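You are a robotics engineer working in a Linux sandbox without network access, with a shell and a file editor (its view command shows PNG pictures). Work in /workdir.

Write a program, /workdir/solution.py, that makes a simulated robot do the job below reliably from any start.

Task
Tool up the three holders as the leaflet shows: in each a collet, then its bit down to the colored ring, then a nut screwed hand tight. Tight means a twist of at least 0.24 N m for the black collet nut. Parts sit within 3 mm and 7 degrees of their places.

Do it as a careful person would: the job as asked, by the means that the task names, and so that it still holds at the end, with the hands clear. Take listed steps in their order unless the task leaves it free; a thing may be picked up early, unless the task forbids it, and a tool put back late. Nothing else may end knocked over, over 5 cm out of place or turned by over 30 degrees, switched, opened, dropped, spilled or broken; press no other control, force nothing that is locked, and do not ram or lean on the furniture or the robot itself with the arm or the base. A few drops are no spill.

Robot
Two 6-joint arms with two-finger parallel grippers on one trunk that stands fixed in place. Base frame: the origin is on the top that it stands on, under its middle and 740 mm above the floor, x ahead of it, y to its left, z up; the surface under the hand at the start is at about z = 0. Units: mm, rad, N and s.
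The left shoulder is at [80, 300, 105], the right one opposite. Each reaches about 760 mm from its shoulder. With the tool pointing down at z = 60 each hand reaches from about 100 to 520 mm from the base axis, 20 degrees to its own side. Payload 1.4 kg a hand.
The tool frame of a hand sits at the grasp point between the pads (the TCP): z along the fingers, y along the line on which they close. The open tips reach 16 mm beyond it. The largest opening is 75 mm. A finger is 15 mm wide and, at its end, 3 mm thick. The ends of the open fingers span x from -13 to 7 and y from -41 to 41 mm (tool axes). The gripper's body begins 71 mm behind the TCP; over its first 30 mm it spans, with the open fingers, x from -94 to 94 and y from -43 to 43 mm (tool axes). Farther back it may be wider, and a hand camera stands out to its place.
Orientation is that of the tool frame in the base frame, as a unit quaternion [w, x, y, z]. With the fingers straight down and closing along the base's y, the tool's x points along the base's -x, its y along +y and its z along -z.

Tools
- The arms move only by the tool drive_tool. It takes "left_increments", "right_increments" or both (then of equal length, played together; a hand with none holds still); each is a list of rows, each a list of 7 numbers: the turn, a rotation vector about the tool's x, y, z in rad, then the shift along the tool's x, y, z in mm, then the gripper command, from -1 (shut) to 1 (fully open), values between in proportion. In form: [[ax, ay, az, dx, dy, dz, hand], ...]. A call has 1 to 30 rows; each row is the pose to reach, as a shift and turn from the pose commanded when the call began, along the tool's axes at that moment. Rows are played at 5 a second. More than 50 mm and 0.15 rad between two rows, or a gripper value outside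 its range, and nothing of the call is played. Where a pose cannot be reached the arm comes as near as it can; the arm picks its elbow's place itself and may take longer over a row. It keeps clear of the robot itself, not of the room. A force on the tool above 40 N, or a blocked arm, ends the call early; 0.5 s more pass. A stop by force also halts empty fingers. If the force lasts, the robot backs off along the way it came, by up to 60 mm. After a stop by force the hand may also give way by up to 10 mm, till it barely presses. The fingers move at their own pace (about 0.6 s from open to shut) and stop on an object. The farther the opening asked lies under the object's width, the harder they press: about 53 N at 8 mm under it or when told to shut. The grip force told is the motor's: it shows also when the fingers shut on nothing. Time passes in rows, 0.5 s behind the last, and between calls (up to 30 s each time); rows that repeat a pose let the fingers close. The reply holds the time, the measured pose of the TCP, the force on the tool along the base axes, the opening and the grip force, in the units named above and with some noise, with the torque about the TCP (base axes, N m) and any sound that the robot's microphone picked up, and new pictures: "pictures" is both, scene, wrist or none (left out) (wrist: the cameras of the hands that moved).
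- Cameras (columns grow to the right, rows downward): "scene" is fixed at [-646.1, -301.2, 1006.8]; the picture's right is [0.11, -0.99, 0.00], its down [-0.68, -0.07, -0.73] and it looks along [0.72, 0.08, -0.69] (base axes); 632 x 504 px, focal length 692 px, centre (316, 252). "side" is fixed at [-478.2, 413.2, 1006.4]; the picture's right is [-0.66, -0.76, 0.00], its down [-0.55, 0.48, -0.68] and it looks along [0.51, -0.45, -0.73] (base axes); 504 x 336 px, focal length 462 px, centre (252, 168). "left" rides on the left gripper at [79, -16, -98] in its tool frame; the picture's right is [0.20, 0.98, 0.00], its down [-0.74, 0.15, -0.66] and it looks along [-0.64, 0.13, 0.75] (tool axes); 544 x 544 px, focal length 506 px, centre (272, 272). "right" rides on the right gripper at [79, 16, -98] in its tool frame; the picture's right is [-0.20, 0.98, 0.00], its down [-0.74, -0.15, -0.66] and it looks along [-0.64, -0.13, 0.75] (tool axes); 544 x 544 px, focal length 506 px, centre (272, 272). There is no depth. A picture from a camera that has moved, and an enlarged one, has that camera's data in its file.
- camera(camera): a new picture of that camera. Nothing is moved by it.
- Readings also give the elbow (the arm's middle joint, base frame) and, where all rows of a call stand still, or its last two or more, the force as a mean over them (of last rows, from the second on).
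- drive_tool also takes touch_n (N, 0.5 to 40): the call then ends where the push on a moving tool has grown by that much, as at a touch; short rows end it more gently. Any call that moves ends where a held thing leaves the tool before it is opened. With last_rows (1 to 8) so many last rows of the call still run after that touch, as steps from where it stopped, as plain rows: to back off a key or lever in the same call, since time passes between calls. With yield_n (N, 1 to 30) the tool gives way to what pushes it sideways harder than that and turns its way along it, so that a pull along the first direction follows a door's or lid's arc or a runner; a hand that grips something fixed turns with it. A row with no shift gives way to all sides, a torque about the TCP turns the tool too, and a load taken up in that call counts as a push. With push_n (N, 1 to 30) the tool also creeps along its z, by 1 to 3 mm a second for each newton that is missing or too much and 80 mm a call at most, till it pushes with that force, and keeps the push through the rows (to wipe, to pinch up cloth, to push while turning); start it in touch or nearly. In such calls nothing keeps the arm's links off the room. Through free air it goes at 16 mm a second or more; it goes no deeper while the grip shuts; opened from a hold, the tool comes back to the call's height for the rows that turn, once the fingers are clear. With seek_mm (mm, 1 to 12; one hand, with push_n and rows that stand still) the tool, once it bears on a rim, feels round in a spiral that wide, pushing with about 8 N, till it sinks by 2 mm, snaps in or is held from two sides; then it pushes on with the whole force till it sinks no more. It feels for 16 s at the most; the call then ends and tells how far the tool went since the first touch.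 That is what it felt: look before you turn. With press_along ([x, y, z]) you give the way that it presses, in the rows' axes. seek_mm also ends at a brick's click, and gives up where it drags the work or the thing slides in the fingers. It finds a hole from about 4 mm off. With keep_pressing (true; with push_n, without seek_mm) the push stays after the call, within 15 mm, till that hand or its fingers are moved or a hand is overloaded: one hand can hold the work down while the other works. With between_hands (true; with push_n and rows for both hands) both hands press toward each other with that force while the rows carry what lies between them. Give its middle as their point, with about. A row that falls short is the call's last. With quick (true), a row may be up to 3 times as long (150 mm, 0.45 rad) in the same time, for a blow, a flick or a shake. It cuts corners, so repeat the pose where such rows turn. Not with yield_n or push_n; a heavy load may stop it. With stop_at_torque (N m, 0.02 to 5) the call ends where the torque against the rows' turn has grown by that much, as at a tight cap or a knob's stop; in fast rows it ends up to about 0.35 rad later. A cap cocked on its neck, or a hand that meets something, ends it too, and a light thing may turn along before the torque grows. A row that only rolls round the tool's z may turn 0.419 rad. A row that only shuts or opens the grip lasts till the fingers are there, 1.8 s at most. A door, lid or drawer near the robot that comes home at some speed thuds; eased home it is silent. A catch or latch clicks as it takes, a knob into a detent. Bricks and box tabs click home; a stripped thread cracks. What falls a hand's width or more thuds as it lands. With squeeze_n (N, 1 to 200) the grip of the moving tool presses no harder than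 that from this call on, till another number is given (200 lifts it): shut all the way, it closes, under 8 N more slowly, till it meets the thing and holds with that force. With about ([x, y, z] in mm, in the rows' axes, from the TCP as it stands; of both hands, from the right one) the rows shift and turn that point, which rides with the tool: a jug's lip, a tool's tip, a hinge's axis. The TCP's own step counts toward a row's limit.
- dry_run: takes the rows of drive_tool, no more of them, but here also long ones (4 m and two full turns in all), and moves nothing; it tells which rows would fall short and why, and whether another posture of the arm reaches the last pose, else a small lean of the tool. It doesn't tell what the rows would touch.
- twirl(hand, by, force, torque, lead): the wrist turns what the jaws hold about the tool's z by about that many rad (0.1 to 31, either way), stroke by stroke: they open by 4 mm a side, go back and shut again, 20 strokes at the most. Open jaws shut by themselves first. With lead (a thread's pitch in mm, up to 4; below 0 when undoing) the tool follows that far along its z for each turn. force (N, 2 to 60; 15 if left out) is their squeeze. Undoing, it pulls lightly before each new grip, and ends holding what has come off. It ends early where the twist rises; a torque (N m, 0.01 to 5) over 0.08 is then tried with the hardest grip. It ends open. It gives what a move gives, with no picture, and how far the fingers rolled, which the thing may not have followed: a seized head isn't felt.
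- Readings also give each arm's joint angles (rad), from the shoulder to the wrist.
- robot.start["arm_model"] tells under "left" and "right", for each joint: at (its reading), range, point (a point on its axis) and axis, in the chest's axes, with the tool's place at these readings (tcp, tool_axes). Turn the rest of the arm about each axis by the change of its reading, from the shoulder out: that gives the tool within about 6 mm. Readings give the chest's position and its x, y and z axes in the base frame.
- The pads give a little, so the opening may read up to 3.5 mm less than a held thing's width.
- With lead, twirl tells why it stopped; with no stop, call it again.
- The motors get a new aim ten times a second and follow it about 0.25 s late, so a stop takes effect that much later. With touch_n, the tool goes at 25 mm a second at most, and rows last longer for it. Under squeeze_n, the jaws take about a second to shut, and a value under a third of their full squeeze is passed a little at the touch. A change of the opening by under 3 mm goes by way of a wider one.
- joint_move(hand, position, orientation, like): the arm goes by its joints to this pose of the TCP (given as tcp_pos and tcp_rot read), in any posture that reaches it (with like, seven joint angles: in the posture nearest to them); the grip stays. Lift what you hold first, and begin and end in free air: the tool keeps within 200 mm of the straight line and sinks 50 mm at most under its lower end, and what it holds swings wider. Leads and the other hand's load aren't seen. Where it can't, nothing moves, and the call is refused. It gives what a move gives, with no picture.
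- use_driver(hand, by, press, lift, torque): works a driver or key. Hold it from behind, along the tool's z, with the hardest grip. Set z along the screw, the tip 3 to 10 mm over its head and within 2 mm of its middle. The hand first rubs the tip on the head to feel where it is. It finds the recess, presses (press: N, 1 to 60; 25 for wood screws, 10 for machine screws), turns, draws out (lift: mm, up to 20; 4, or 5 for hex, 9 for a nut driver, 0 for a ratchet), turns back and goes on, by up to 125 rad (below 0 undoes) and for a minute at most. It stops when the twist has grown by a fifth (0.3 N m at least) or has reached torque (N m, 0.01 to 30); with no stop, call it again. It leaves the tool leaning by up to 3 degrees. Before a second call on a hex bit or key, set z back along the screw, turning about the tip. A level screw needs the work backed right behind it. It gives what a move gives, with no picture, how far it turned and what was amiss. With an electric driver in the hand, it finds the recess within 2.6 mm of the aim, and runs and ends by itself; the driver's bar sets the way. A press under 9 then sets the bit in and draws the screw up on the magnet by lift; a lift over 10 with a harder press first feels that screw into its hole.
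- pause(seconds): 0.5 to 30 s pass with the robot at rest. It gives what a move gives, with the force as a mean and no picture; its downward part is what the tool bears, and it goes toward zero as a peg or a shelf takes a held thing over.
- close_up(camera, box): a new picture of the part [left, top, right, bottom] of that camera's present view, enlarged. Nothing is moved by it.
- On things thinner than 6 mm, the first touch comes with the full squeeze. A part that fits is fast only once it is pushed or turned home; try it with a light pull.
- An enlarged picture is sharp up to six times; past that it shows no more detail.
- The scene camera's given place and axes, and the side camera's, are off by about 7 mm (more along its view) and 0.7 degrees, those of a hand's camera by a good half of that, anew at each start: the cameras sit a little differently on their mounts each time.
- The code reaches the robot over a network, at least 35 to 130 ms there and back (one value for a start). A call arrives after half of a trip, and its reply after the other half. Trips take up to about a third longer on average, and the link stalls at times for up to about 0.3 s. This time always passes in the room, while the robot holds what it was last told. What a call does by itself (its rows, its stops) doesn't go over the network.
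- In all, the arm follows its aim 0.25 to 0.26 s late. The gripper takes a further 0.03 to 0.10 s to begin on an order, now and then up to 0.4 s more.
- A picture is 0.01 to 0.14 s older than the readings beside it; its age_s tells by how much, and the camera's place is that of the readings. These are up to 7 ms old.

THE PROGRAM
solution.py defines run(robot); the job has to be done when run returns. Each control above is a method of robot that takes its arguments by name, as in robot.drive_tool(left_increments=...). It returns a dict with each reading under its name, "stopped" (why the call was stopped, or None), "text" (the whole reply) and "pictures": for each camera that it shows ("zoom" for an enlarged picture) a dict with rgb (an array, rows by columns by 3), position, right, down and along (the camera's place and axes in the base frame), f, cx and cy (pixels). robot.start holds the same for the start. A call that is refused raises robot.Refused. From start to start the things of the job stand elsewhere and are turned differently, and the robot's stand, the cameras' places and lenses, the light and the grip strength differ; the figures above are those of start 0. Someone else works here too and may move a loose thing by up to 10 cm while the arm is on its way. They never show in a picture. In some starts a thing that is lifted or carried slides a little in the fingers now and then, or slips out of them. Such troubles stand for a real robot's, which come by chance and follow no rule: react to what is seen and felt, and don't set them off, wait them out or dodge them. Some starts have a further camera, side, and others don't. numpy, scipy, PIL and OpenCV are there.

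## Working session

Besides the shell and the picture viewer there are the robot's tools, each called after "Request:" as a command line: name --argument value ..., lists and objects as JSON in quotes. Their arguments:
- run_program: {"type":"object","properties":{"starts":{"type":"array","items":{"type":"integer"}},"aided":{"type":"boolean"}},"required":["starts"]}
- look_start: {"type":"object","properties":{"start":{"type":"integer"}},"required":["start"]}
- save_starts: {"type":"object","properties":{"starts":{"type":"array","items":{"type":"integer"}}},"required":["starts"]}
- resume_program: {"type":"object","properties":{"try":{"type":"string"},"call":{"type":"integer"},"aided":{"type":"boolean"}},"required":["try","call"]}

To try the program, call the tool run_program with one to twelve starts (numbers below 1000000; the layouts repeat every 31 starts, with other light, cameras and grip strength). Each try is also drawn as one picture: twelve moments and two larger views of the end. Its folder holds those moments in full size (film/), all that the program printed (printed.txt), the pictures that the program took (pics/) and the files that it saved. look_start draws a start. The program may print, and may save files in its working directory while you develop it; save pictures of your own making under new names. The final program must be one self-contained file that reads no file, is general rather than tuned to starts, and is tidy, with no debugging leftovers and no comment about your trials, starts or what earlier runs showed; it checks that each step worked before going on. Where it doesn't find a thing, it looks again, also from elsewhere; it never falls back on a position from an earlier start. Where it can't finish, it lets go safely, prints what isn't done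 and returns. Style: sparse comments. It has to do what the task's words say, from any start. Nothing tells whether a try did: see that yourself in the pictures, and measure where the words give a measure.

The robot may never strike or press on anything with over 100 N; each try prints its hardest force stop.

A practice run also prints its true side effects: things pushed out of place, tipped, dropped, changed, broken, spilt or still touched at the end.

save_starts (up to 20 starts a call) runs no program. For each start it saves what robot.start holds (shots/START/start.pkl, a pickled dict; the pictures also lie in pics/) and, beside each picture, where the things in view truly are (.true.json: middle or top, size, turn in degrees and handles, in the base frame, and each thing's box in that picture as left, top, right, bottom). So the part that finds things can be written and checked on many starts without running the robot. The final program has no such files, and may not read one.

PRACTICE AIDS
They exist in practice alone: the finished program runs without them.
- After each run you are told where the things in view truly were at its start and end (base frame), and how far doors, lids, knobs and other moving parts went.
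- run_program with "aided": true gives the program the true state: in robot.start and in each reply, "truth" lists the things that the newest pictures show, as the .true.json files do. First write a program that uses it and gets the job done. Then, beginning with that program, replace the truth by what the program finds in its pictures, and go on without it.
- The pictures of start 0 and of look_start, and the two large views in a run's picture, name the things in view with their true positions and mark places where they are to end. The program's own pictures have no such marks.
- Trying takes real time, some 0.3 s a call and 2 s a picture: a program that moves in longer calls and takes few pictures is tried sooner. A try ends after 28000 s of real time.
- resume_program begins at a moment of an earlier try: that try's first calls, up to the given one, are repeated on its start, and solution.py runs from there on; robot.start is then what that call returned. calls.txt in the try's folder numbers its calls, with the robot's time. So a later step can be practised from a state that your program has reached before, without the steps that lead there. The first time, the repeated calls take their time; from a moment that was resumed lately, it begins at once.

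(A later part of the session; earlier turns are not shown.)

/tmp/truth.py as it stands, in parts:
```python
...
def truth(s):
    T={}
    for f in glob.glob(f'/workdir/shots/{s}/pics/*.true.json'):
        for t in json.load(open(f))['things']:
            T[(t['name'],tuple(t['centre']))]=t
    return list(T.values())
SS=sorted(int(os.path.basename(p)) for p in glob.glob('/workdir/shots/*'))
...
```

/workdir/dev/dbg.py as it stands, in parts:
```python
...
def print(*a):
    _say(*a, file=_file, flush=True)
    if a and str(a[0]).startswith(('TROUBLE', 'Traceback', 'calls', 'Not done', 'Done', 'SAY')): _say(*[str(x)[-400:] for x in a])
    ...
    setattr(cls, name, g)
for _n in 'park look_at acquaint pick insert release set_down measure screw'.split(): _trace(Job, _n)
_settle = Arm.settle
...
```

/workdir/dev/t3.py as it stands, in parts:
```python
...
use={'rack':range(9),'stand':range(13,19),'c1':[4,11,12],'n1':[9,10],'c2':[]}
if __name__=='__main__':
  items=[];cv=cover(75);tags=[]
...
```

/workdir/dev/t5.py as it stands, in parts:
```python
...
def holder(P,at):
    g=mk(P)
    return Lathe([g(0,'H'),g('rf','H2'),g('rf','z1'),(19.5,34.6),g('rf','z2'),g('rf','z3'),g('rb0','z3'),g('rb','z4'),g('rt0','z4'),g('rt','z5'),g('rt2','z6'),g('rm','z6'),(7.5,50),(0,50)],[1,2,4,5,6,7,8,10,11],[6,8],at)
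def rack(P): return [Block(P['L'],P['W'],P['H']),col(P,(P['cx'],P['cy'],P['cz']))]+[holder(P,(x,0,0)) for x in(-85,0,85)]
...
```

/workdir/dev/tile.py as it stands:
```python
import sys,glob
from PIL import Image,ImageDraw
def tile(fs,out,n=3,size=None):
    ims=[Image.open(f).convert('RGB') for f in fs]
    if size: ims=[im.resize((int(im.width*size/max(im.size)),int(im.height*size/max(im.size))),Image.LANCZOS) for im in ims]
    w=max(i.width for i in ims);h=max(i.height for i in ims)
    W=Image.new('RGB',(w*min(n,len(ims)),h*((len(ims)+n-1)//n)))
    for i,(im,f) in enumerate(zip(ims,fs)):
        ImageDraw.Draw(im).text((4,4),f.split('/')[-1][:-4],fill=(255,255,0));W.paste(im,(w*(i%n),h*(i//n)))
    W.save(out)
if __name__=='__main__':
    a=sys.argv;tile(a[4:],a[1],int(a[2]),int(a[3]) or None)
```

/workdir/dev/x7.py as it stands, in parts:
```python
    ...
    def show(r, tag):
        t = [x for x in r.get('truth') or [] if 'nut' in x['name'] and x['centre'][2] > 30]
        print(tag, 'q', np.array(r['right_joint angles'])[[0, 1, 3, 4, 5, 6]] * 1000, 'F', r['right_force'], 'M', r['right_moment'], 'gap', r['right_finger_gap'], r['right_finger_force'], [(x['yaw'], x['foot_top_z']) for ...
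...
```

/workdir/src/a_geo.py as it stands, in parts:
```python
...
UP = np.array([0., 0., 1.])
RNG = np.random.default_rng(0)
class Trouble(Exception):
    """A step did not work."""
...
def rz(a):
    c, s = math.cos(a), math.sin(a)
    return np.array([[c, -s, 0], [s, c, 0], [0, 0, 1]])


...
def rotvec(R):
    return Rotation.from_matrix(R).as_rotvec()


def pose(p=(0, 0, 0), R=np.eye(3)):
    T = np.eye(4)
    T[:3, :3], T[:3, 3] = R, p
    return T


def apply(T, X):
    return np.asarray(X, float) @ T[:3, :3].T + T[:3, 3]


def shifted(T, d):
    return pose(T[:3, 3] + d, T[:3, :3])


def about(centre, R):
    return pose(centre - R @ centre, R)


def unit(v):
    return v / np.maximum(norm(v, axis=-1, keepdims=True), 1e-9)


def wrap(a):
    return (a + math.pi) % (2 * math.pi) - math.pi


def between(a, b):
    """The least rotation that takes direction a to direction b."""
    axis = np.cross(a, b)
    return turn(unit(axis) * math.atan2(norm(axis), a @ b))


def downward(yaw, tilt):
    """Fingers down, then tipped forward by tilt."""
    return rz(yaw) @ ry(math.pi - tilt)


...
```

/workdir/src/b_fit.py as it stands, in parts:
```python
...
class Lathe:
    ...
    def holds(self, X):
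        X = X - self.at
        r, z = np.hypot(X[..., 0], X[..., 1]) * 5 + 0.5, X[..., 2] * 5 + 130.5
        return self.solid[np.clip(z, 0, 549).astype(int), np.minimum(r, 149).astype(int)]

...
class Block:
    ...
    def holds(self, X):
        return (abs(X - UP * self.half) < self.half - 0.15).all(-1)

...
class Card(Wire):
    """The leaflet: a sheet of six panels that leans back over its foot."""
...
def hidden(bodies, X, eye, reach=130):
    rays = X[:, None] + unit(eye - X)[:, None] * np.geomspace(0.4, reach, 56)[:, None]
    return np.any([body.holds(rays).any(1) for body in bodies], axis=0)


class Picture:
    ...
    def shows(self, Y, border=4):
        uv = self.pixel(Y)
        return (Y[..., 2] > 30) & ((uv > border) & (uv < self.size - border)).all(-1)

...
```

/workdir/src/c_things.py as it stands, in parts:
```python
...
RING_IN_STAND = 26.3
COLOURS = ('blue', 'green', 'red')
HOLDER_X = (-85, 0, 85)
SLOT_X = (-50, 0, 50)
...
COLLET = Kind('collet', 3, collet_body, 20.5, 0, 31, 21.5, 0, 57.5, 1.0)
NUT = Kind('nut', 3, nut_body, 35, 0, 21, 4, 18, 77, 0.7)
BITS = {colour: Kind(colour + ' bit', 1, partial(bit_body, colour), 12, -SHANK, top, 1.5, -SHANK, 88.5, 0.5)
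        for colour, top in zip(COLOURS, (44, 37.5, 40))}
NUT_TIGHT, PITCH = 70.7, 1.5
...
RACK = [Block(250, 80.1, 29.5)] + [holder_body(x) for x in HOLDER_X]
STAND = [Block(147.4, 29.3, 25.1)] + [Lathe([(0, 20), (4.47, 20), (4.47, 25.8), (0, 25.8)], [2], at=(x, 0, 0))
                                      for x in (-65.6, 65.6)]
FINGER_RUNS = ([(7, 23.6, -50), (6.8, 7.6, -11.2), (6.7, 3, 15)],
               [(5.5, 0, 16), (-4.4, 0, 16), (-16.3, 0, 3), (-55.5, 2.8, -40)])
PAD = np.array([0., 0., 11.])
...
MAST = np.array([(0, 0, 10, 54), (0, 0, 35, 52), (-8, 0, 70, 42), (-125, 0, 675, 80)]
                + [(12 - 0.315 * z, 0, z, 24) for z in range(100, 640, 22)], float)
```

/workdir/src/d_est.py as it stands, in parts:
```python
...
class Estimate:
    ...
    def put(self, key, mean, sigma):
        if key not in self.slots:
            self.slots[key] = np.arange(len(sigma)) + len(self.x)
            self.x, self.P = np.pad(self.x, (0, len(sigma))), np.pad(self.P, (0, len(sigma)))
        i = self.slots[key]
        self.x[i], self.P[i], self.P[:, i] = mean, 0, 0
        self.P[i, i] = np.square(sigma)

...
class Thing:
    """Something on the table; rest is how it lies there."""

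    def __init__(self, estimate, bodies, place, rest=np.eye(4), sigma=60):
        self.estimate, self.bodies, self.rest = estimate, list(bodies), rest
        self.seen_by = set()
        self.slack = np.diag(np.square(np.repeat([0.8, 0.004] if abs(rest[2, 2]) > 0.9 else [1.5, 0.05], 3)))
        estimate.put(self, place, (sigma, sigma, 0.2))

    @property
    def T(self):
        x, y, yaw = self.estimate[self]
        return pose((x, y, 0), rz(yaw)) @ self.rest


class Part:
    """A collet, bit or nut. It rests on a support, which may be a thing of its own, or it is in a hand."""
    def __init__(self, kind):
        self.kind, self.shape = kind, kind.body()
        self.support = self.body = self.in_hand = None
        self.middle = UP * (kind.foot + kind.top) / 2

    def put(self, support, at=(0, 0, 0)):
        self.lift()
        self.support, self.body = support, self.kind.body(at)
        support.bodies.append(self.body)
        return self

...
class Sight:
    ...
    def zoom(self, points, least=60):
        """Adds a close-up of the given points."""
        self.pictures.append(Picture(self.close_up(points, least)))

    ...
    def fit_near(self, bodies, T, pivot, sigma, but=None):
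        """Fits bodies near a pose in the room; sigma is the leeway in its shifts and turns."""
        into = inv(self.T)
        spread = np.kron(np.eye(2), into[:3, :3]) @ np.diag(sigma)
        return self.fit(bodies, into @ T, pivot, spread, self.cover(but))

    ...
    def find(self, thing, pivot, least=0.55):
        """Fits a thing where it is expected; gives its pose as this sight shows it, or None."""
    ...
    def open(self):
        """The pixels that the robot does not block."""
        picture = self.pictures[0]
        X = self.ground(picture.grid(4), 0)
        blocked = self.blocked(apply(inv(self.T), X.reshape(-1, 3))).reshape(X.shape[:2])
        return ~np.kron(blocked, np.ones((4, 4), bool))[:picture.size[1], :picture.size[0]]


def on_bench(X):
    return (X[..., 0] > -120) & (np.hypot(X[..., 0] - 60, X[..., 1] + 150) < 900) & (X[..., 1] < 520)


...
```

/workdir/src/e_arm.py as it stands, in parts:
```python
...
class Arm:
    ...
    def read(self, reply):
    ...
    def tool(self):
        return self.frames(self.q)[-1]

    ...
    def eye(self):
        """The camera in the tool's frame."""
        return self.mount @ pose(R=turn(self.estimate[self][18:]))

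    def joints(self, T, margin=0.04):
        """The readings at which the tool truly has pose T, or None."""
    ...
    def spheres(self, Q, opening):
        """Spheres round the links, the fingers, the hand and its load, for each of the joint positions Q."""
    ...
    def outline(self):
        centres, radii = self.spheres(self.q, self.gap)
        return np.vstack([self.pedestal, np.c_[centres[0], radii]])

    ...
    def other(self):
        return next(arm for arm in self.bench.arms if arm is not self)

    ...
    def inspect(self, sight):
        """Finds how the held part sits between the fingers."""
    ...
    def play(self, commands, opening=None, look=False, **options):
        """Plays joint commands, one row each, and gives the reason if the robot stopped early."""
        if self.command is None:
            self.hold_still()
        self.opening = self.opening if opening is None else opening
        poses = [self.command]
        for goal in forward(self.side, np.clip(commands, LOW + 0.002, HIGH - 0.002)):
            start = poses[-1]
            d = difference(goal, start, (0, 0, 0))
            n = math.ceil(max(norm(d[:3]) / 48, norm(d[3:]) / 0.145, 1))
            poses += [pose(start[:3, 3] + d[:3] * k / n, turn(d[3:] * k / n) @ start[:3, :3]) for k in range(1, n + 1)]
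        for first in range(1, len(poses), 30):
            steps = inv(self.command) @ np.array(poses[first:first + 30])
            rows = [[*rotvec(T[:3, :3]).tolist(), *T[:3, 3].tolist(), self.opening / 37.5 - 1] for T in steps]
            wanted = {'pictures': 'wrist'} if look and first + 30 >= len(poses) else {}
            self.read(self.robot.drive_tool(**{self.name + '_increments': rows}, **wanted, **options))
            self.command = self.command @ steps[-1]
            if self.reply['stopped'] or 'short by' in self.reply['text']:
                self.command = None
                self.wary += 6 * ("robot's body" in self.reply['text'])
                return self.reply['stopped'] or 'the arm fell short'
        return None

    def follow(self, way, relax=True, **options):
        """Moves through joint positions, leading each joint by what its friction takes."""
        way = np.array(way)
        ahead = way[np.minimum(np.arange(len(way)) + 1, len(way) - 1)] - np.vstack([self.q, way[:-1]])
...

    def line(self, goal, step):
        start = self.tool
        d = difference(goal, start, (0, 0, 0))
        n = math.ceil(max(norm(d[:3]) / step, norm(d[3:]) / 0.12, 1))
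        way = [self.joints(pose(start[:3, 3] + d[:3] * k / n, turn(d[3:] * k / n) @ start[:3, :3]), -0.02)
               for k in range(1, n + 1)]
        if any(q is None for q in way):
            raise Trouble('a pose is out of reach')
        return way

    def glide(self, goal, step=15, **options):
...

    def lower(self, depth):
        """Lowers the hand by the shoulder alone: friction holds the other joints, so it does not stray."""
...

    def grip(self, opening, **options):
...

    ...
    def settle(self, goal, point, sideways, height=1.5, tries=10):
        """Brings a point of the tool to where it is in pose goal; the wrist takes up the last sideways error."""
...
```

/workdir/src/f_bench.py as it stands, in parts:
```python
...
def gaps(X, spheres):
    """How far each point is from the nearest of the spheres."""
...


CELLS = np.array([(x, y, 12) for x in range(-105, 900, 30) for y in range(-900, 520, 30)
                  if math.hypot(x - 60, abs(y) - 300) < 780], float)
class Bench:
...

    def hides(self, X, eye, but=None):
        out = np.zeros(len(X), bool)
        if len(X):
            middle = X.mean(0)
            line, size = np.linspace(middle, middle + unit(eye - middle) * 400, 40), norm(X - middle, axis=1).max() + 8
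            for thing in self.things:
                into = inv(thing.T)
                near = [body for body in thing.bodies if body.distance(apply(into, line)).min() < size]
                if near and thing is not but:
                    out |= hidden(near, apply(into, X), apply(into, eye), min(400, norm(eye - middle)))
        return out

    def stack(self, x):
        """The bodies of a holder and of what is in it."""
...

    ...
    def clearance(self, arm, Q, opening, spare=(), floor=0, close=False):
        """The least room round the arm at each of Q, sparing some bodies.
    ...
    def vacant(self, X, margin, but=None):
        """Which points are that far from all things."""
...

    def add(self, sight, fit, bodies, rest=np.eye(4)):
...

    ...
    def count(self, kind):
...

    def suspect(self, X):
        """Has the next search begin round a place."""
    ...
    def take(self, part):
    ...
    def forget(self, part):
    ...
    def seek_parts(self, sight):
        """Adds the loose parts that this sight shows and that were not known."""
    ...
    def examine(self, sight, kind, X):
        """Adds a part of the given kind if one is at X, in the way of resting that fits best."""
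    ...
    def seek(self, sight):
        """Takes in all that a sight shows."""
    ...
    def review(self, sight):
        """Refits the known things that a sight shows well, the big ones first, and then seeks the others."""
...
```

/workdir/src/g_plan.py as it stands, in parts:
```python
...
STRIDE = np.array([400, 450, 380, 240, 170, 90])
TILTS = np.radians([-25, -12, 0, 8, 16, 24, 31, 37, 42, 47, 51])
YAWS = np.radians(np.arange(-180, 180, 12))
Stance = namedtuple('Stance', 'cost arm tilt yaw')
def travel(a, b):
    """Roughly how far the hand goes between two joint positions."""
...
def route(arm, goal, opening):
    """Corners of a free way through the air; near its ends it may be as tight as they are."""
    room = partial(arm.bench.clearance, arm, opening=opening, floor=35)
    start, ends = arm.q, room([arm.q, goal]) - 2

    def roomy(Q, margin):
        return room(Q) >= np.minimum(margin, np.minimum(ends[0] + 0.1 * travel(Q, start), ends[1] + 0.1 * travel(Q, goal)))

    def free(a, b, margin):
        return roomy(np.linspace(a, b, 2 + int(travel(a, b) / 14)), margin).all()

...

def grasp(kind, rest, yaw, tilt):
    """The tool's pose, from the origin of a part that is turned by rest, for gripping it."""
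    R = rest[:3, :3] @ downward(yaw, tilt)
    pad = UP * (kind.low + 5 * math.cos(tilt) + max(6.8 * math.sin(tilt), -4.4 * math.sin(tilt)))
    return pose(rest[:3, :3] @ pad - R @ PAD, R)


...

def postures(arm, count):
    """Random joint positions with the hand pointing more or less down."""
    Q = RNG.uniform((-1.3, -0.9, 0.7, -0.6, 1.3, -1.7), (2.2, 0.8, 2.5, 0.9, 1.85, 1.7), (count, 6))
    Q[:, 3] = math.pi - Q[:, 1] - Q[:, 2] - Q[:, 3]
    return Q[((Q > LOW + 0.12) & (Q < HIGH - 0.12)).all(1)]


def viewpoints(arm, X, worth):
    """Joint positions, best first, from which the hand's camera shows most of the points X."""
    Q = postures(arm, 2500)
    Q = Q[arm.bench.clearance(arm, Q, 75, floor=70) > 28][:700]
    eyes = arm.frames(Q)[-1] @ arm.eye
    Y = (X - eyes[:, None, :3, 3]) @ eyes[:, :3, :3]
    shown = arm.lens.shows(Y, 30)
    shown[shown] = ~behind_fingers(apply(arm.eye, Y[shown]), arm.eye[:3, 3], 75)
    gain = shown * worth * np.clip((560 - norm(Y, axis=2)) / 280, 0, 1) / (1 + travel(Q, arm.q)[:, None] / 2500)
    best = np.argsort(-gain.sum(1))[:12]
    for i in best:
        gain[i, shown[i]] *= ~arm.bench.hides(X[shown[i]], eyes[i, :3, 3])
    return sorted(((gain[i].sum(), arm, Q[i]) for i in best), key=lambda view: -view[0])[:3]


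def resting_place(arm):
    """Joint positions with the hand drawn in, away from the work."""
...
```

```bash
cd /workdir && python3 - <<'E'
f='src/g_plan.py'
s=open(f).read()
s=s.replace("TILTS = np.radians([-25, -12, 0, 8, 16, 24, 31, 37, 42, 47, 51])","""# Angles between the fingers and a part's axis; the later ones serve for parts that have fallen over.
TILTS = np.radians([0, 8, 16, 24, 31, 37, 42, 47, 51, -12, -25, 58, 66, 74, 90, 110, 132, 145, -70, -90, -110, -132])""")
s=s.replace("floor=35)","floor=arm.bench.floor)")
a=s.index('def grasp(');b=s.index('def postures(')
s=s[:a]+'''def grasp(kind, T, yaw, tilt):
    """The tool's pose for gripping a part that has pose T."""
    R = T[:3, :3] @ downward(yaw, tilt)
    sink = max(3, 5 * math.cos(tilt) + max(6.8 * math.sin(tilt), -4.4 * math.sin(tilt)))
    G = pose(apply(T, UP * (kind.low + sink)) - R @ PAD, R)
    return shifted(G, UP * max(0, 1 - apply(G, FINGER_RUNS[1][:3])[:, 2].min()))


def away(T):
    """The direction in which the hand comes and goes."""
    return unit(UP - T[:3, 2])


def wide(kind):
    """How far the fingers open to pick a part up."""
    return min(kind.width * 2.6, 62)


def lift(kind, T):
    """How far a part has to go straight up to come free."""
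    return UP * (62 if T[2, 3] > 50 else 14 - kind.foot)


def stances(arm, poses, openings, spare):
    """The cost of working through each list of poses, by how much room and joint travel is left."""
    costs, rows = np.full(len(poses), math.inf), {}
    for i, group in enumerate(poses):
        Q = list(itertools.takewhile(lambda q: q is not None, (arm.joints(T, 0.08) for T in group)))
        if len(Q) == len(group) and abs(np.diff(Q, axis=0)).max() < 0.9:
            rows[i] = Q
    if rows:
        Q = np.array(list(rows.values()))
        room = [arm.bench.clearance(arm, Q.reshape(-1, 6), opening, spare, close=True) for opening in openings]
        room = np.min(room, axis=0).reshape(len(Q), -1).min(1)
        strain = 0.12 * Q[:, 0, 5] ** 2 + 0.8 * (Q[:, 0, 4] - 1.57) ** 2 + 4 * np.maximum(0.9 - Q[..., 2].min(1), 0) ** 2
        costs[list(rows)] = np.where(room > 0.5, strain + 0.018 * np.maximum(17 - room, 0) ** 2, math.inf)
    return costs


def best_stance(arm, tilt, options, openings, spare):
    """The best of some yaws, each given with the poses that the tool has to take."""
    if not options:
        return Stance(math.inf, arm, tilt, 0)
    lean = np.arcsin([-poses[0][2, 0] for poses in options.values()])
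    costs = stances(arm, list(options.values()), openings, spare) + (lean - 0.14) ** 2 + 0.4 * (arm.side < 0)
    costs += arm.bench.unrest * RNG.random(len(costs))
    return Stance(costs.min(), arm, tilt, list(options)[costs.argmin()])


def table_stance(arm, tilt, kind, T, spare=()):
    """How best to pick up or set down a part that has pose T."""
    grasps = {yaw: grasp(kind, T, yaw, tilt) for yaw in (YAWS if abs(T[2, 2]) > 0.7 else (0, math.pi))}
    options = {yaw: [G, shifted(G, lift(kind, T)), shifted(G, 70 * away(G))] for yaw, G in grasps.items() if G[2, 2] < -0.6}
    return best_stance(arm, tilt, options, (kind.width, wide(kind)), spare)


def holder_stance(arm, tilt, kind, x):
    """How best to put a part into a holder."""
    bench = arm.bench
    seat = apply(bench.rack.T, (x, 0, kind.seat))
    rise = UP * (bench.top(x) - kind.foot + 10 - kind.seat)
    grasps = {yaw: grasp(kind, pose(seat), yaw, tilt) for yaw in YAWS if -0.5 < tilt < 1.4}
    options = {yaw: [G, shifted(G, 45 * away(G)), shifted(G, rise)] + [about(seat, rz(-0.5)) @ G] * (kind is NUT)
               for yaw, G in grasps.items()}
    return best_stance(arm, tilt, options, (kind.width, kind.width + 16), bench.stack(x))


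def stroke_range(arm, x):
    """How well the hand can turn a nut at best, with which tilt, and through which falling run of yaws."""
    bench = arm.bench
    seat, best = apply(bench.rack.T, (x, 0, NUT_TIGHT)), (0, 0, [])
    yaws = math.atan2(*(seat - arm.foot)[1::-1]) + np.arange(1.68, -1.7, -0.12)
    for tilt in TILTS[:9]:
        poses = [grasp(NUT, pose(seat), yaw, tilt) for yaw in yaws]
        costs = stances(arm, [[shifted(G, -3 * UP), shifted(G, 8 * UP), shifted(G, 45 * away(G))] for G in poses],
                        (35, 54), bench.stack(x))
        for good, run in itertools.groupby(zip(costs, yaws), lambda pair: pair[0] < 2.2):
            run = [yaw for _, yaw in run]
            merit = len(run) / (1 + 2 * tilt ** 2)
            if good and len(run) > 2 and merit > best[0]:
                best = merit, tilt, run
    return best


def drag_stance(arm, part):
    """How best to draw a far part nearer under the shut fingertips: cost, arm, poses before, at and after the pull."""
    way = (part.p - arm.foot) * (1, 1, 0)
    out, options = unit(way), []
    for bend, tilt, roll in itertools.product((0, 0.3, -0.3, 0.6, -0.6), np.radians(range(45, 73, 3)), (1.57, -1.57)):
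        pull = -rz(bend) @ out * np.clip(norm(way) - 600, 50, 140)
        if arm.bench.vacant(part.p + np.linspace(0.3, 1, 8)[:, None] * pull, 26, part.support).all():
            R = downward(math.atan2(out[1], out[0]), tilt) @ rz(roll)
            G = pose(part.p * (1, 1, 2) + UP * 2 + out * 0.36 * part.kind.width - R @ (0, 0, 16), R)
            options.append((abs(bend) + 3 * tilt, [shifted(G, 40 * UP - 15 * out), G, shifted(G, pull)]))
    costs = stances(arm, [poses for _, poses in options], (0,), [part.body])
    return min([(cost + extra, arm, poses) for cost, (extra, poses) in zip(costs, options)] + [(math.inf, arm, None)],
               key=lambda stance: stance[0])


'''+s[b:]
s=s.replace("floor=70) > 28]","floor=arm.bench.floor + 35) > 28]")
open(f,'w').write(s)
f='src/f_bench.py'
s=open(f).read()
s=s.replace('''    def hides(self''','''    @property
    def floor(self):
        """The height that the arms keep on their way."""
        return 35 if self.leaflet else 290

    def hides(self''')
open(f,'w').write(s)
f='src/d_est.py'
s=open(f).read()
s=s.replace('''        self.support = self.body = self.in_hand = None
''','''        self.support = self.body = self.in_hand = self.tilt = None
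        self.failures = 0
''')
s=s.replace('''    @property
    def p(self):''','''    @property
    def column(self):
        """Its body and those that it rests on."""
        return [body for body in self.support.bodies if isinstance(body, Block) or norm((body.at - self.body.at)[:2]) < 1]

    @property
    def p(self):''')
open(f,'w').write(s)
f='src/e_arm.py'
s=open(f).read()
s=s.replace('''            if self.reply['stopped'] or 'short by' in self.reply['text']:
''','''            if self.held and self.gap < 1.5:
                self.command = None
                raise Trouble(f'the {self.held.kind.name} has slipped out')
            if self.reply['stopped'] or 'short by' in self.reply['text']:
''')
open(f,'w').write(s)
E
cat > src/h_job.py <<'E'


# ---------------------------------------------------------------- the job

def done(stop):
    if stop:
        raise Trouble(stop)


class Job(Bench):

    def __init__(self, robot):
        super().__init__(robot)
        self.tight, self.busy = set(), self.arms[0]

    # ---- getting about and looking

    def move(self, arm, goal, opening=None, look=True):
        """Takes an arm through the air to joint positions."""
        corners = route(arm, goal, max(arm.opening, opening or 0, arm.gap))
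        way = [q for a, b in zip(corners, corners[1:]) for q in [*np.linspace(a, b, 2 + int(travel(a, b) / 32))[1:], b]]
        self.busy = arm
        done(arm.follow(way, opening=opening, look=look))

    def park(self, arm):
        self.move(arm, resting_place(arm), look=False)
        arm.at_work = False

    def go(self, arm, goal, opening=None):
        """Like move, with the other arm out of the way first."""
        if goal is None:
            raise Trouble('a pose is out of reach')
        X, radii = arm.spheres(np.linspace(arm.q, goal, 12), 75)
        if arm.other.at_work or (gaps(X, arm.other.outline()[3:]) - radii).min() < 60 and abs(arm.other.q[1] + 0.6) > 0.1:
            self.park(arm.other)
        arm.at_work = True
        self.move(arm, goal, opening)

    def withdraw(self, arm):
        """Takes a hand out from among the things."""
        for _ in range(5):
            if self.clearance(arm, arm.q, arm.gap)[0] > 8:
                break
            with suppress(Trouble):
                arm.glide(shifted(arm.tool, 20 * (UP if arm.held else away(arm.tool))), 5)

    def look_at(self, arms, X, worth):
        """Takes a hand to where its camera shows most of some points, and takes in what it shows."""
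        views = [view for arm in arms for view in viewpoints(arm, X, worth * (1 if arm.side > 0 else 0.4))]
        for _, arm, q in sorted(views, key=lambda view: -view[0]):
            with suppress(Trouble):
                self.go(arm, q, 75)
                return self.review(arm.sight())

    def search(self, found, views=10):
        """Looks from one place after another until found() holds."""
        for view in range(views):
            if view % 3 == 1 and not found():
                for camera in self.cameras:
                    self.review(camera.sight())
            if found():
                break
            middle = self.rack.T[:3, 3] if self.rack else (350, 0, 0)
            worth = self.unseen * np.exp(-(norm(CELLS - middle, axis=1) / 420) ** 2)
            if self.leaflet:
                worth *= apply(inv(self.leaflet.T), CELLS)[:, 1] < 0
            likely = np.argsort(-worth)[:450]
            self.look_at(self.arms if view > 3 else self.arms[:1], CELLS[likely], worth[likely])
        return found()

    def acquaint(self, arm):
        """Shows an arm the rack, which tells how far off its readings are."""
        for view in range(4):
            if arm in self.rack.seen_by and (self.order or view == 3):
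                return
            X = apply(self.rack.T, [(x + dx, y, z) for x in HOLDER_X for dx in (-25, 25) for y, z in ((-45, 15), (0, 85))])
            self.look_at([arm], X, RNG.uniform(0.5, 1, len(X)))
        if arm not in self.rack.seen_by:
            raise Trouble('the hand does not see the rack')

    def locate(self, sight, part):
        """A part's pose as a sight shows it."""
        T = sight.find(part.support, part.body.at + part.middle)
        if T is None:
            if part.support not in (self.stand, self.rack):
                self.forget(part)
            self.seek(sight)
            raise Trouble(f'the {part.kind.name} is not where it was')
        return shifted(part.T, apply(T, part.body.at + part.middle) - part.p)

    def aim(self, sight, x):
        """The foot of a holder's axis, as a sight shows the holder and what is in it."""
        height = min(self.top(x), 100)
        T = sight.find(self.rack, (x, 0, height - 10), 0.45)
        if T is None:
            raise Trouble('the rack does not show')
        fit = sight.fit_near(self.stack(x)[-2:], T, (x, 0, height), (0.7, 0.7, 0.7, 0.003, 0.003, 0.003), self.rack)
        return apply(sight.T @ fit.T if fit.score > 0.5 and fit.count > 60 else T, (x, 0, height)) - UP * height

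    def measure(self, arm, x):
        """The height of the uppermost part in a holder, or None if it does not show."""
        part, sight = self.fitted[x][-1], arm.sight()
        sight.zoom(apply(self.rack.T, [(x, 0, 50), (x, 0, self.top(x) + 8)]), 70)
        pivot = part.body.at + UP * min(part.kind.top, 21 if part.kind.foot else 31)
        T = sight.find(self.rack, (x, 0, 60), 0.4)
        if T is None:
            return None
        into = np.kron(np.eye(2), inv(sight.T)[:3, :3])
        others = [body for body in self.rack.bodies if body is not part.body]

        def covered(Y):
            X = apply(sight.T, Y)
            return sight.covered(X, self.rack) | hidden(others, apply(inv(T), X), apply(inv(T), sight.T[:3, 3]))

        fit = sight.fit([part.body], inv(sight.T) @ T, pivot, into @ np.diag([0.4, 0.4, 4, 0.01, 0.01, 0.001]), covered)
        return (apply(inv(T) @ sight.T @ fit.T, pivot) - pivot + part.body.at)[2] if fit.score > 0.45 else None

    def survey(self, arm, x, low, high):
        """Measures a part, again from other sides for as long as it does not show at the expected height."""
        heights = [self.measure(arm, x)]
        while len(heights) < 3 and not (heights[-1] and low < heights[-1] < high):
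            X = apply(self.rack.T, [(x + dx, dy, z) for dx in (-30, 30) for dy in (-30, 30) for z in (40, 120)])
            self.look_at([arm], X, RNG.uniform(0.5, 1, len(X)))
            heights.append(self.measure(arm, x))
        print('heights', heights, low, high)
        return next((height for height in reversed(heights) if height), None)

    def confirm(self, arm, x):
        """Keeps a part on the books as fitted only if it shows at its place."""
        kind = self.fitted[x][-1].kind
        low, high = (NUT_TIGHT if kind is NUT else kind.seat) - 2, kind.seat + (3.5 if kind is NUT else 1.5)
        height = self.survey(arm, x, low, high)
        if height and low < height < high:
            return self.fitted[x][-1].put(self.rack, (x, 0, height if kind is NUT else kind.seat))
        part = self.fitted[x].pop()
        self.loose.append(part.put(self.rack, (x, 0, height or kind.seat)))
        if not height or height < low:
            self.fallen.add(kind)
            self.forget(part)
        raise Trouble(f'the {kind.name} does not sit in its place')

    # ---- choosing what to do

    def spots(self, kind, rests, count):
        """Poses in which a part could rest at free places on the table."""
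        X = CELLS[self.bare & (norm(CELLS - self.rack.T[:3, 3], axis=1) < 330)]
        X = X[(norm(X[:, None] - CELLS[~self.bare], axis=2).min(1) > 40) & self.vacant(X, 55)]
        return [pose(spot * (1, 1, 0), rz(RNG.uniform(0, 6.28))) @ rest(kind)
                for spot in RNG.permutation(X)[:count] for rest in rests]

    def plan(self, parts, x):
        """The best part to take to a holder, how to pick it up, and how and where to put it down."""
        kind, ways = parts[0].kind, list(itertools.product(self.arms, TILTS))
        into = [holder_stance(arm, tilt, kind, x) for arm, tilt in ways]
        outs = {part: [table_stance(arm, tilt, kind, part.T, part.column) for arm, tilt in ways] for part in parts}
        plans = [(a.cost + b.cost, part, a, b, None) for part in parts for a, b in zip(outs[part], into)]
        if min(plan[0] for plan in plans) > 4 and any(out.cost < math.inf for part in parts for out in outs[part]):
            rests = [standing] * (not kind.foot) + [lying] * 3 * any(part.T[2, 2] < 0.9 or kind.foot for part in parts)
            for spot in self.spots(kind, rests, 16):
                there = [table_stance(arm, tilt, kind, spot) for arm, tilt in ways]
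                onward = 3 + min(a.cost + b.cost for a, b in zip(there, into))
                plans += [(a.cost + b.cost + onward, part, a, b, spot) for part in parts for a, b in zip(outs[part], there)]
        return min(plans, key=lambda plan: plan[0])

    # ---- handling the parts

    def approach(self, arm, part, hover, opening):
        """Takes a hand over a part, and gives that part as it shows from there, with its pose."""
        self.acquaint(arm)
        self.go(arm, arm.joints(hover), opening)
        sight, kind, axis = arm.sight(), part.kind, part.T[:3, 2]
        self.seek_parts(sight)
        if kind in self.fallen and part in self.loose and part.support not in (self.stand, self.rack):
            part = self.examine(sight, kind, part.p) or part
        if part not in self.loose or part.T[:3, 2] @ axis < 0.9:
            raise Trouble(f'the {kind.name} lies otherwise than it seemed to')
        return part, self.locate(sight, part)

    def pick(self, part, stance):
        arm, kind = stance.arm, part.kind
        hold = partial(grasp, kind, yaw=stance.yaw, tilt=stance.tilt)
        back = away(hold(part.T))
        part, T = self.approach(arm, part, shifted(hold(part.T), 70 * back), wide(kind))
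        done(arm.glide(shifted(hold(T), 28 * back), look=True))
        T = self.locate(arm.sight(), part)
        G = hold(T)
        done(arm.glide(shifted(G, 12 * UP), 6))
        arm.settle(shifted(G, 12 * UP), PAD, 1.2, 2)
        done(arm.lower((arm.tool - G)[2, 3]))
        arm.settle(G, PAD, 1.2, 1.2, 5)
        part.in_hand, part.tilt = inv(arm.tool) @ T, stance.tilt
        part.in_hand[1, 3] -= apply(part.in_hand, UP * (kind.low + 5))[1]
        done(arm.grip(0))
        if not -4.5 < arm.gap - kind.width < 2.5:
            part.failures += 1
            if part.support is not self.stand or part.failures > 1:
                self.fallen.add(kind)
                self.forget(part)
            raise Trouble(f'the fingers missed the {kind.name}')
        self.take(part)
        arm.held, part.failures = part, 0
        done(arm.follow(arm.line(shifted(arm.tool, lift(kind, T)), 4), relax=False))
        done(arm.glide(shifted(G, 70 * back)))

    def drag(self, parts):
        """Draws a part that no grip reaches nearer to an arm."""
        cost, arm, poses, part = min(((*drag_stance(arm, part), part) for arm in self.arms for part in parts),
                                     key=lambda stance: stance[0])
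        print('DRAG', cost, part.p)
        if cost == math.inf:
            raise Trouble(f'the {part.kind.name} is out of reach')
        planned = part.p
        part, T = self.approach(arm, part, poses[0], 0)
        hover, start, end = (shifted(G, apply(T, part.middle) - planned) for G in poses)
        done(arm.glide(shifted(start, 10 * UP), 6))
        arm.settle(shifted(start, 10 * UP), PAD, 2, 4)
        done(arm.lower((arm.tool - start)[2, 3] + 10))
        print('   pressed', arm.tool[:3, 3] - start[:3, 3], arm.force)
        self.forget(part)
        done(arm.follow(arm.line(shifted(end, -10 * UP), 5, shifted(start, -10 * UP))))
        print('   dragged', arm.tool[:3, 3] - end[:3, 3], arm.force)
        done(arm.glide(shifted(end, 45 * UP), 10, opening=75, look=True))
        self.review(arm.sight())

    def carrying(self, stance, T):
        """The tool's pose at which the held part has the origin and the axis of pose T."""
        R, in_hand = T[:3, :3] @ downward(stance.yaw, stance.tilt), stance.arm.held.in_hand
        R = between(R @ in_hand[:3, 2], T[:3, 2]) @ R
        return pose(T[:3, 3] - R @ in_hand[:3, 3], R)

    def release(self, arm, support, at=(0, 0, 0)):
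        part, arm.held = arm.held, None
        part.put(support, at)
        done(arm.grip(part.kind.width + 16))
        done(arm.glide(shifted(arm.tool, 45 * away(arm.tool)), 8, look=True))

    def set_down(self, stance, T):
        arm, part = stance.arm, stance.arm.held
        G = self.carrying(stance, T)
        self.go(arm, arm.joints(shifted(G, 45 * away(G))))
        arm.inspect(arm.sight())
        G = shifted(self.carrying(stance, T), 10 * UP)
        done(arm.glide(G, 8))
        arm.settle(G, PAD, 3, 2, 4)
        done(arm.lower(17))
        support = Thing(self.estimate, [], (*T[:2, 3], 0), pose(UP * T[2, 3], T[:3, :3]), 4)
        self.things.append(support)
        self.loose.append(part)
        self.release(arm, support)
        if part.kind.foot:
            self.fallen.add(part.kind)
        self.locate(arm.sight(), part)

    def put_aside(self, arm):
        """Sets the held part down wherever there is room."""
        part = arm.held
        options = [(table_stance(arm, part.tilt, part.kind, T), T) for T in self.spots(part.kind, (standing, lying), 25)]
        stance, T = min(options, key=lambda option: option[0].cost, default=(None, None))
        if not stance or stance.cost == math.inf:
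            raise Trouble(f'there is no room for the {part.kind.name}')
        self.set_down(stance, T)

    def insert(self, stance, x):
        """Lowers the held part into a holder, and gives the foot of that holder's axis."""
        arm, kind, top = stance.arm, stance.arm.held.kind, self.top(x)
        foot = apply(self.rack.T, (x, 0, 0))
        # The heights at which an edge of the part has to find its way past another.
        gates = [top - kind.lead] + [COLLET.seat + COLLET.top] * (kind is NUT)

        def at(height):
            return self.carrying(stance, pose(foot + UP * height))

        def lead():
            return apply(arm.held.in_hand, UP * kind.lead)

        def offset():
            return apply(arm.tool, lead()) - foot - UP * kind.lead

        def line_up(height):
            if abs(offset()[2] - height) > 3:
                done(arm.glide(at(height), 4))
            arm.settle(at(height), lead(), kind.play)

        def passes(gate):
            line_up(gate + 2.5)
            for _ in range(2):
                done(arm.lower(offset()[2] - gate + 4.5))
                print('      gate', gate, offset(), arm.force)
                if offset()[2] < gate - 3:
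                    return True
            return False

        hovers = (arm.joints(at(top - kind.foot + extra)) for extra in (20, 15, 10, 7))
        self.go(arm, next((q for q in hovers if q is not None), None))
        misses = 0
        for _ in range(10):
            sight = arm.sight()
            sight.zoom([foot + UP * 62, apply(arm.tool @ arm.held.in_hand, UP * kind.top) + UP * 8], 70)
            arm.inspect(sight)
            foot = self.aim(sight, x)
            if norm(offset()[:2]) > 3 * kind.play or abs(offset()[2] - gates[0] - 3) > 3:
                line_up(gates[0] + 3)
                continue
            foot = foot + rz(2.4 * misses) @ (kind.play * max(misses - 1, 0) ** 0.5, 0, 0)
            if all(passes(gate) for gate in gates):
                if kind is NUT:
                    line_up(kind.seat + 5)
                    done(arm.lower(offset()[2] - kind.seat + 3))
                else:
                    done(arm.glide(at(kind.seat - 4), 3))
                print('      seat', kind.seat, offset(), arm.force)
                if offset()[2] < kind.seat + 3.5:
                    return foot
            misses += 1
            done(arm.glide(at(gates[0] + 4), 3))
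        raise Trouble(f'the {kind.name} does not go in')

    def fit_in(self, stance, x):
        arm, part = stance.arm, stance.arm.held
        foot = self.insert(stance, x)
        if part.kind is NUT:
            self.stroke(arm, [self.carrying(stance, pose(foot + UP * (NUT.seat - 3), rz(-angle)))
                              for angle in np.arange(0.12, 1.3 if abs(stance.tilt) < 0.3 else 0.55, 0.12)])
        self.fitted[x].append(part)
        self.release(arm, self.rack, (x, 0, part.kind.seat))
        self.confirm(arm, x)

    def stroke(self, arm, poses):
        """Turns the gripped nut through some poses; gives the angle turned, and whether the nut is tight."""
        start, twists = arm.tool, []
        way = list(itertools.takewhile(lambda q: q is not None, (arm.joints(T, 0.02) for T in poses)))
        stop = arm.follow(way or [arm.q], relax=False, stop_at_torque=0.4)
        print('   stroke', len(way), 'M', arm.moment, 'F', arm.force, stop)
        if stop and 'torque' in stop:
            here, axis = arm.tool, apply(arm.tool, PAD)
            for lead in np.arange(0.08, 0.6, 0.06):
                q = arm.joints(about(axis, rz(-lead)) @ here, 0.01)
                if q is None or twists and (twists[-1] > 0.8 or sum(twist > 0.65 for twist in twists) > 2):
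                    break
                done(arm.play([q] * 3))
                twists.append(arm.moment[2])
                print('   push', lead, rotvec(arm.tool[:3, :3] @ here[:3, :3].T)[2], arm.moment, arm.force)
        else:
            done(stop)
        angle = wrap(-rotvec(arm.tool[:3, :3] @ start[:3, :3].T)[2] - 2) + 2
        return angle, max(twists, default=0) > 0.8 or sum(twist > 0.65 for twist in twists) > 2

    def screw(self, x):
        """Turns a nut stroke by stroke till it is tight."""
        ranges = {hand: stroke_range(hand, x) for hand in self.arms}
        arm = max(self.arms, key=lambda hand: ranges[hand][0] * (2 if hand is self.busy else 1))
        merit, tilt, yaws = ranges[arm]
        if not merit:
            raise Trouble('there is no room to turn the nut')
        self.acquaint(arm)
        nut, foot, turned = self.fitted[x][-1], apply(self.rack.T, (x, 0, 0)), 0

        def at(yaw, sunk=0.):
            height = max(NUT_TIGHT, nut.body.at[2] - PITCH * turned / math.tau)
            return grasp(NUT, pose(foot + UP * (height - sunk)), yaw, tilt)

        self.go(arm, arm.joints(shifted(at(yaws[0]), 35 * away(at(yaws[0])))), 54)
        foot = self.aim(arm.sight(), x)
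        done(arm.glide(at(yaws[0]), 6))
        while True:
            arm.settle(at(yaws[0]), PAD, 2, 2.5, 4)
            done(arm.grip(0))
            if not -4.5 < arm.gap - NUT.width < 2.5:
                raise Trouble('the fingers missed the nut')
            angle, tight = self.stroke(arm, [at(yaw, 2) for yaw in yaws[1:]])
            turned += max(angle, 0.2)
            done(arm.grip(54))
            if tight or turned > 6 * math.tau:
                break
            back = (arm.joints(at(yaw), -0.02) for yaw in yaws[::-1] if yaw >= yaws[0] - max(angle, 0) - 0.01)
            done(arm.follow([q for q in back if q is not None] or [arm.q]))
        print('turns', turned / 6.28)
        done(arm.glide(shifted(arm.tool, 45 * away(arm.tool)), 8, look=True))
        nut.put(self.rack, (x, 0, NUT_TIGHT))
        height = self.survey(arm, x, NUT_TIGHT - 2, NUT_TIGHT + 1.5)
        if height and height > NUT_TIGHT + 1.5:
            nut.put(self.rack, (x, 0, height))
            raise Trouble('the nut has not gone down')
        if not tight:
            raise Trouble('the nut does not come tight')
        self.tight.add(x)

    # ---- the whole

    def advance(self, kind, x):
        """One step towards having a part fast in a holder."""
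        if len(self.fitted[x]) == 3:
            return self.screw(x)
        if self.busy.held:
            self.busy.held.failures += 1
            into = holder_stance(self.busy, self.busy.held.tilt, kind, x)
            hopeless = into.cost == math.inf or self.busy.held.failures > 2
            return self.put_aside(self.busy) if hopeless else self.fit_in(into, x)

        def at_hand():
            return [part for part in self.loose if part.kind is kind]

        self.search(lambda: self.count(kind) >= kind.number, 4)
        if not self.search(at_hand, 6):
            self.fallen.add(kind)
            self.unseen[:] = 1
            if not self.search(at_hand, 6):
                raise Trouble(f'no {kind.name} is to be found')
        cost, part, out, into, spot = self.plan(at_hand(), x)
        print('PLAN', kind.name, x, cost, part.p, out[1].name, np.degrees([out.tilt, out.yaw, into.yaw]), spot)
        if cost == math.inf:
            return self.drag(at_hand())
        self.pick(part, out)
        return self.fit_in(into, x) if spot is None else self.set_down(into, spot)

    def recover(self, x):
        """Frees the hand after trouble, and looks where a part that it lost has gone."""
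        arm = self.busy
        with suppress(Trouble):
            arm.grip(0 if arm.held else min(max(arm.gap + 16, arm.opening), 75))
        lost, where = arm.held if arm.gap < 1.5 else None, arm.tool[:3, 3]
        if lost:
            arm.held = None
            self.fallen.add(lost.kind)
            self.suspect(where)
        self.withdraw(arm)
        if lost:
            arm.grip(75, look=True)
            self.review(arm.sight())
            if self.count(lost.kind) < lost.kind.number and norm((where - apply(self.rack.T, (x, 0, 0)))[:2]) < 45:
                self.fitted[x].append(lost.put(self.rack, (x, 0, lost.kind.seat)))
                self.confirm(arm, x)

    def complete(self, kind, x, finished):
        self.unrest = 0
        for _ in range(10):
            try:
                self.advance(kind, x)
            except Trouble as trouble:
                print('TROUBLE', trouble)
                self.unrest += 0.4
                with suppress(Trouble):
                    self.recover(x)
            if finished():
                return
        self.let_go()

    def let_go(self):
        for _ in range(3):
            if self.busy.held:
                try:
                    self.put_aside(self.busy)
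                except Trouble:
                    self.withdraw(self.busy)

    def take_stock(self):
        for camera in self.cameras:
            self.seek(camera.sight(self.robot.start['pictures'][camera.name]))
        for arm in self.arms:
            self.review(arm.sight())
        if not self.search(lambda: self.leaflet, 3):
            raise Trouble('the leaflet does not stand clear of the work')
        if not self.search(lambda: self.rack):
            raise Trouble('the rack is not to be found')
        self.acquaint(self.arms[0])
        if not self.search(lambda: self.stand):
            raise Trouble('the bits are not to be found')
        self.search(lambda: self.count(COLLET) + self.count(NUT) >= 6, 5)
        print('ORDER', self.order, self.patches, [(part.kind.name, part.p) for part in self.loose])

    def work(self):
        self.take_stock()
        for stage in range(3):
            for x, colour in zip(HOLDER_X, self.order or COLOURS):
                if len(self.fitted[x]) == stage and not self.busy.held:
                    self.complete((COLLET, BITS[colour], NUT)[stage], x,
                                  lambda: x in self.tight if stage == 2 else len(self.fitted[x]) > stage)

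    def finish(self):
        for arm in self.arms:
            if arm.at_work:
                with suppress(Trouble):
                    self.park(arm)
        for number, x in enumerate(HOLDER_X, 1):
            if x not in self.tight:
                lacking = ('its collet', 'its bit', 'its nut', 'the tightening of its nut')[len(self.fitted[x]):]
                print(f'Not done: holder {number} lacks', ', '.join(lacking))


def run(robot):
    job = Job(robot)
    try:
        job.work()
    except Trouble as trouble:
        print('Not done:', trouble)
    job.finish()
E
python3 - <<'E'
f='/workdir/src/e_arm.py'
s=open(f).read()
s=s.replace('''    def line(self, goal, step):
        start = self.tool
''','''    def line(self, goal, step, start=None):
        start = self.tool if start is None else start
''')
open(f,'w').write(s)
f='/workdir/dev/dbg.py'
s=open(f).read()
s=s.replace("'park look_at acquaint pick insert release set_down measure screw'","'park look_at pick insert release set_down survey screw drag recover put_aside'")
open(f,'w').write(s)
E
cat > dev/t9.py <<'E'
# offline planning check on true places
from lib import *
from truth import *
class Fake:
    def __init__(s,S): s.start=S
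def true_bench(s,cls=Job):
    Tr=truth(s);B=cls(Fake(start(s)));E=B.estimate
    def thing(bodies,x,y,yaw):
        t=Thing(E,bodies,(x,y,yaw));B.things.append(t);t.seen_by=set(B.arms);return t
    L=[t for t in Tr if 'leaflet' in t['name']][0];B.leaflet=thing([Card()],*L['centre'][:2],math.radians(L['yaw']))
    b=[t for t in Tr if 'drill' in t['name']][0];yaw=math.radians(b['yaw']);c=np.array(b['centre'],float)
    B.stand=thing(STAND,*c[:2],yaw);B.rack=thing(RACK,*(c+rz(yaw)@(270,-50,0))[:2],yaw)
    for col,x in zip(('red','blue','green'),SLOT_X): B.loose.append(Part(BITS[col]).put(B.stand,(x,0,RING_IN_STAND)))
    for t in Tr:
        k={'spring collet':COLLET,'black collet nut':NUT}.get(t['name'])
        if k: B.loose.append(Part(k).put(thing([],*t['centre'][:2],0)))
    sp=np.vstack([a.outline() for a in B.arms]);B.depth=max(425,(apply(inv(B.rack.T),sp[:,:3])[:,1]+sp[:,3]).max()+25)
    B.order=COLOURS
    B.bare=on_bench(CELLS)&B.vacant(CELLS,8)&(apply(inv(B.leaflet.T),CELLS)[:,1]<0)&(gaps(CELLS,MAST)>10)
    return B
def fs(s): return 'none' if s.cost==math.inf else f'{s.arm.name[0]} t{math.degrees(s.tilt):.0f} c{s.cost:.1f}'
if __name__=='__main__':
  for s in list(map(int,sys.argv[1:])) or [s for s in SS if s<31 and s!=5]+[33,35]:
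    t0=time.time();B=true_bench(s);out=f'{s:2d}'
    for stage in range(3):
        for x,col in zip(HOLDER_X,COLOURS):
            kind=[COLLET,BITS[col],NUT][stage];parts=[p for p in B.loose if p.kind is kind]
            if not parts: out+=' | unseen';parts=[Part(kind).put(Thing(B.estimate,[],(0,0,0)))];part=parts[0]
            else:
                cost,part,p,h,spot=B.plan(parts,x)
                if cost==math.inf:
                    d=[drag_stance(a,parts[0]) for a in B.arms];d=min(d,key=lambda d:d[0]);part=parts[0]
                    out+=f' | {kind.name[:3]}{x} DRAG r{norm((part.p-B.arms[0].foot)[:2]):.0f} {d[0]:.1f} '+(f'p{math.degrees(math.asin(-d[2][1][2,2])):.0f}' if d[2] else '')
                elif spot is not None: out+=f' | {kind.name[:3]}{x} RELAY {fs(p)} {spot[:2,3].round()} total {cost:.1f}'
                elif cost>2 or p.arm.side<0: out+=f' | {kind.name[:3]}{x} {fs(p)} -> c{h.cost:.1f}'
                B.take(part)
            if stage==2:
                R=[(stroke_range(a,x),a) for a in B.arms];(m,t,run),a=max(R,key=lambda r:r[0][0])
                if not m or a.side<0 or run[0]-run[-1]<2: out+=f' [{x} {a.name[0]} t{math.degrees(t):.0f} {math.degrees(run[0]-run[-1]) if m else 0:.0f}]'
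            B.fitted[x].append(part.put(B.rack,(x,0,kind.seat)))
    print(out,f'{time.time()-t0:.0f}s',flush=True)
E
./build.sh && cd dev && python3 t9.py
```

```text
 0 6s
 1 5s
 3 5s
 6 | col0 r t-12 c1.7 -> c0.4 | col85 r t8 c4.4 -> c0.0 8s
 7 4s
 8 | nut85 DRAG r742 4.6 p21 4s
 9 5s
10 5s
11 5s
12 | col0 l t24 c0.6 -> c0.6 | red85 r t47 c2.1 -> c0.8 [-85 l t16 110] [0 l t31 83] | nut85 DRAG r723 3.7 p24 [85 l t37 41] 4s
13 5s
14 4s
15 5s
16 | red85 r t47 c2.1 -> c0.8 [-85 l t24 138] | nut0 l t31 c1.0 -> c0.6 [0 l t31 110] | nut85 DRAG r682 inf p45 [85 l t37 41] 4s
17 5s
18 | nut85 DRAG r688 2.9 p42 4s
19 5s
20 5s
21 5s
22 5s
23 5s
24 4s
25 | col85 r t47 c2.0 -> c0.5 4s
26 5s
27 | nut85 DRAG r714 3.4 p30 4s
28 5s
29 | col85 r t24 c3.5 -> c0.1 5s
30 5s
33 4s
35 5s
```

```bash
cd /workdir && python3 dev/tile.py v/t.png 2 640 shots/16/pics/*scene.png shots/12/pics/*scene.png; cd dev && cat > t13.py <<'E'
from t9 import *
B=true_bench(16)
print(B.depth,B.rack.T[:3,3],B.leaflet.T[:3,3],B.estimate[B.leaflet])
for p in B.loose: print(p.kind.name,p.p,apply(inv(B.rack.T),p.p),apply(inv(B.leaflet.T),p.p),[round(norm((p.p-a.foot)[:2])) for a in B.arms])
E
python3 t13.py
```

```text
425 [500.  40.   0.] [528. 348.   0.] [528. 348.   0.]
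red bit [180.    90.    34.15] [-320.     50.     34.15] [-348.   -258.     34.15] [408, 242]
blue bit [230.    90.    36.15] [-270.     50.     36.15] [-298.   -258.     36.15] [425, 270]
green bit [280.   90.   32.9] [-220.    50.    32.9] [-248.  -258.    32.9] [448, 304]
collet [224.  -81.   15.5] [-276.  -121.    15.5] [-304.  -429.    15.5] [274, 415]
collet [373.  145.   15.5] [-127.   105.    15.5] [-155.  -203.    15.5] [544, 349]
collet [255.  171.   15.5] [-245.   131.    15.5] [-273.  -177.    15.5] [510, 234]
nut [507.  119.   10.5] [ 7.  79.  10.5] [ -21.  -229.    10.5] [613, 482]
nut [505.  -68.   10.5] [   5.  -108.    10.5] [ -23.  -416.    10.5] [502, 577]
nut [679.  -13.   10.5] [179.  -53.   10.5] [ 151.  -361.    10.5] [682, 694]
```

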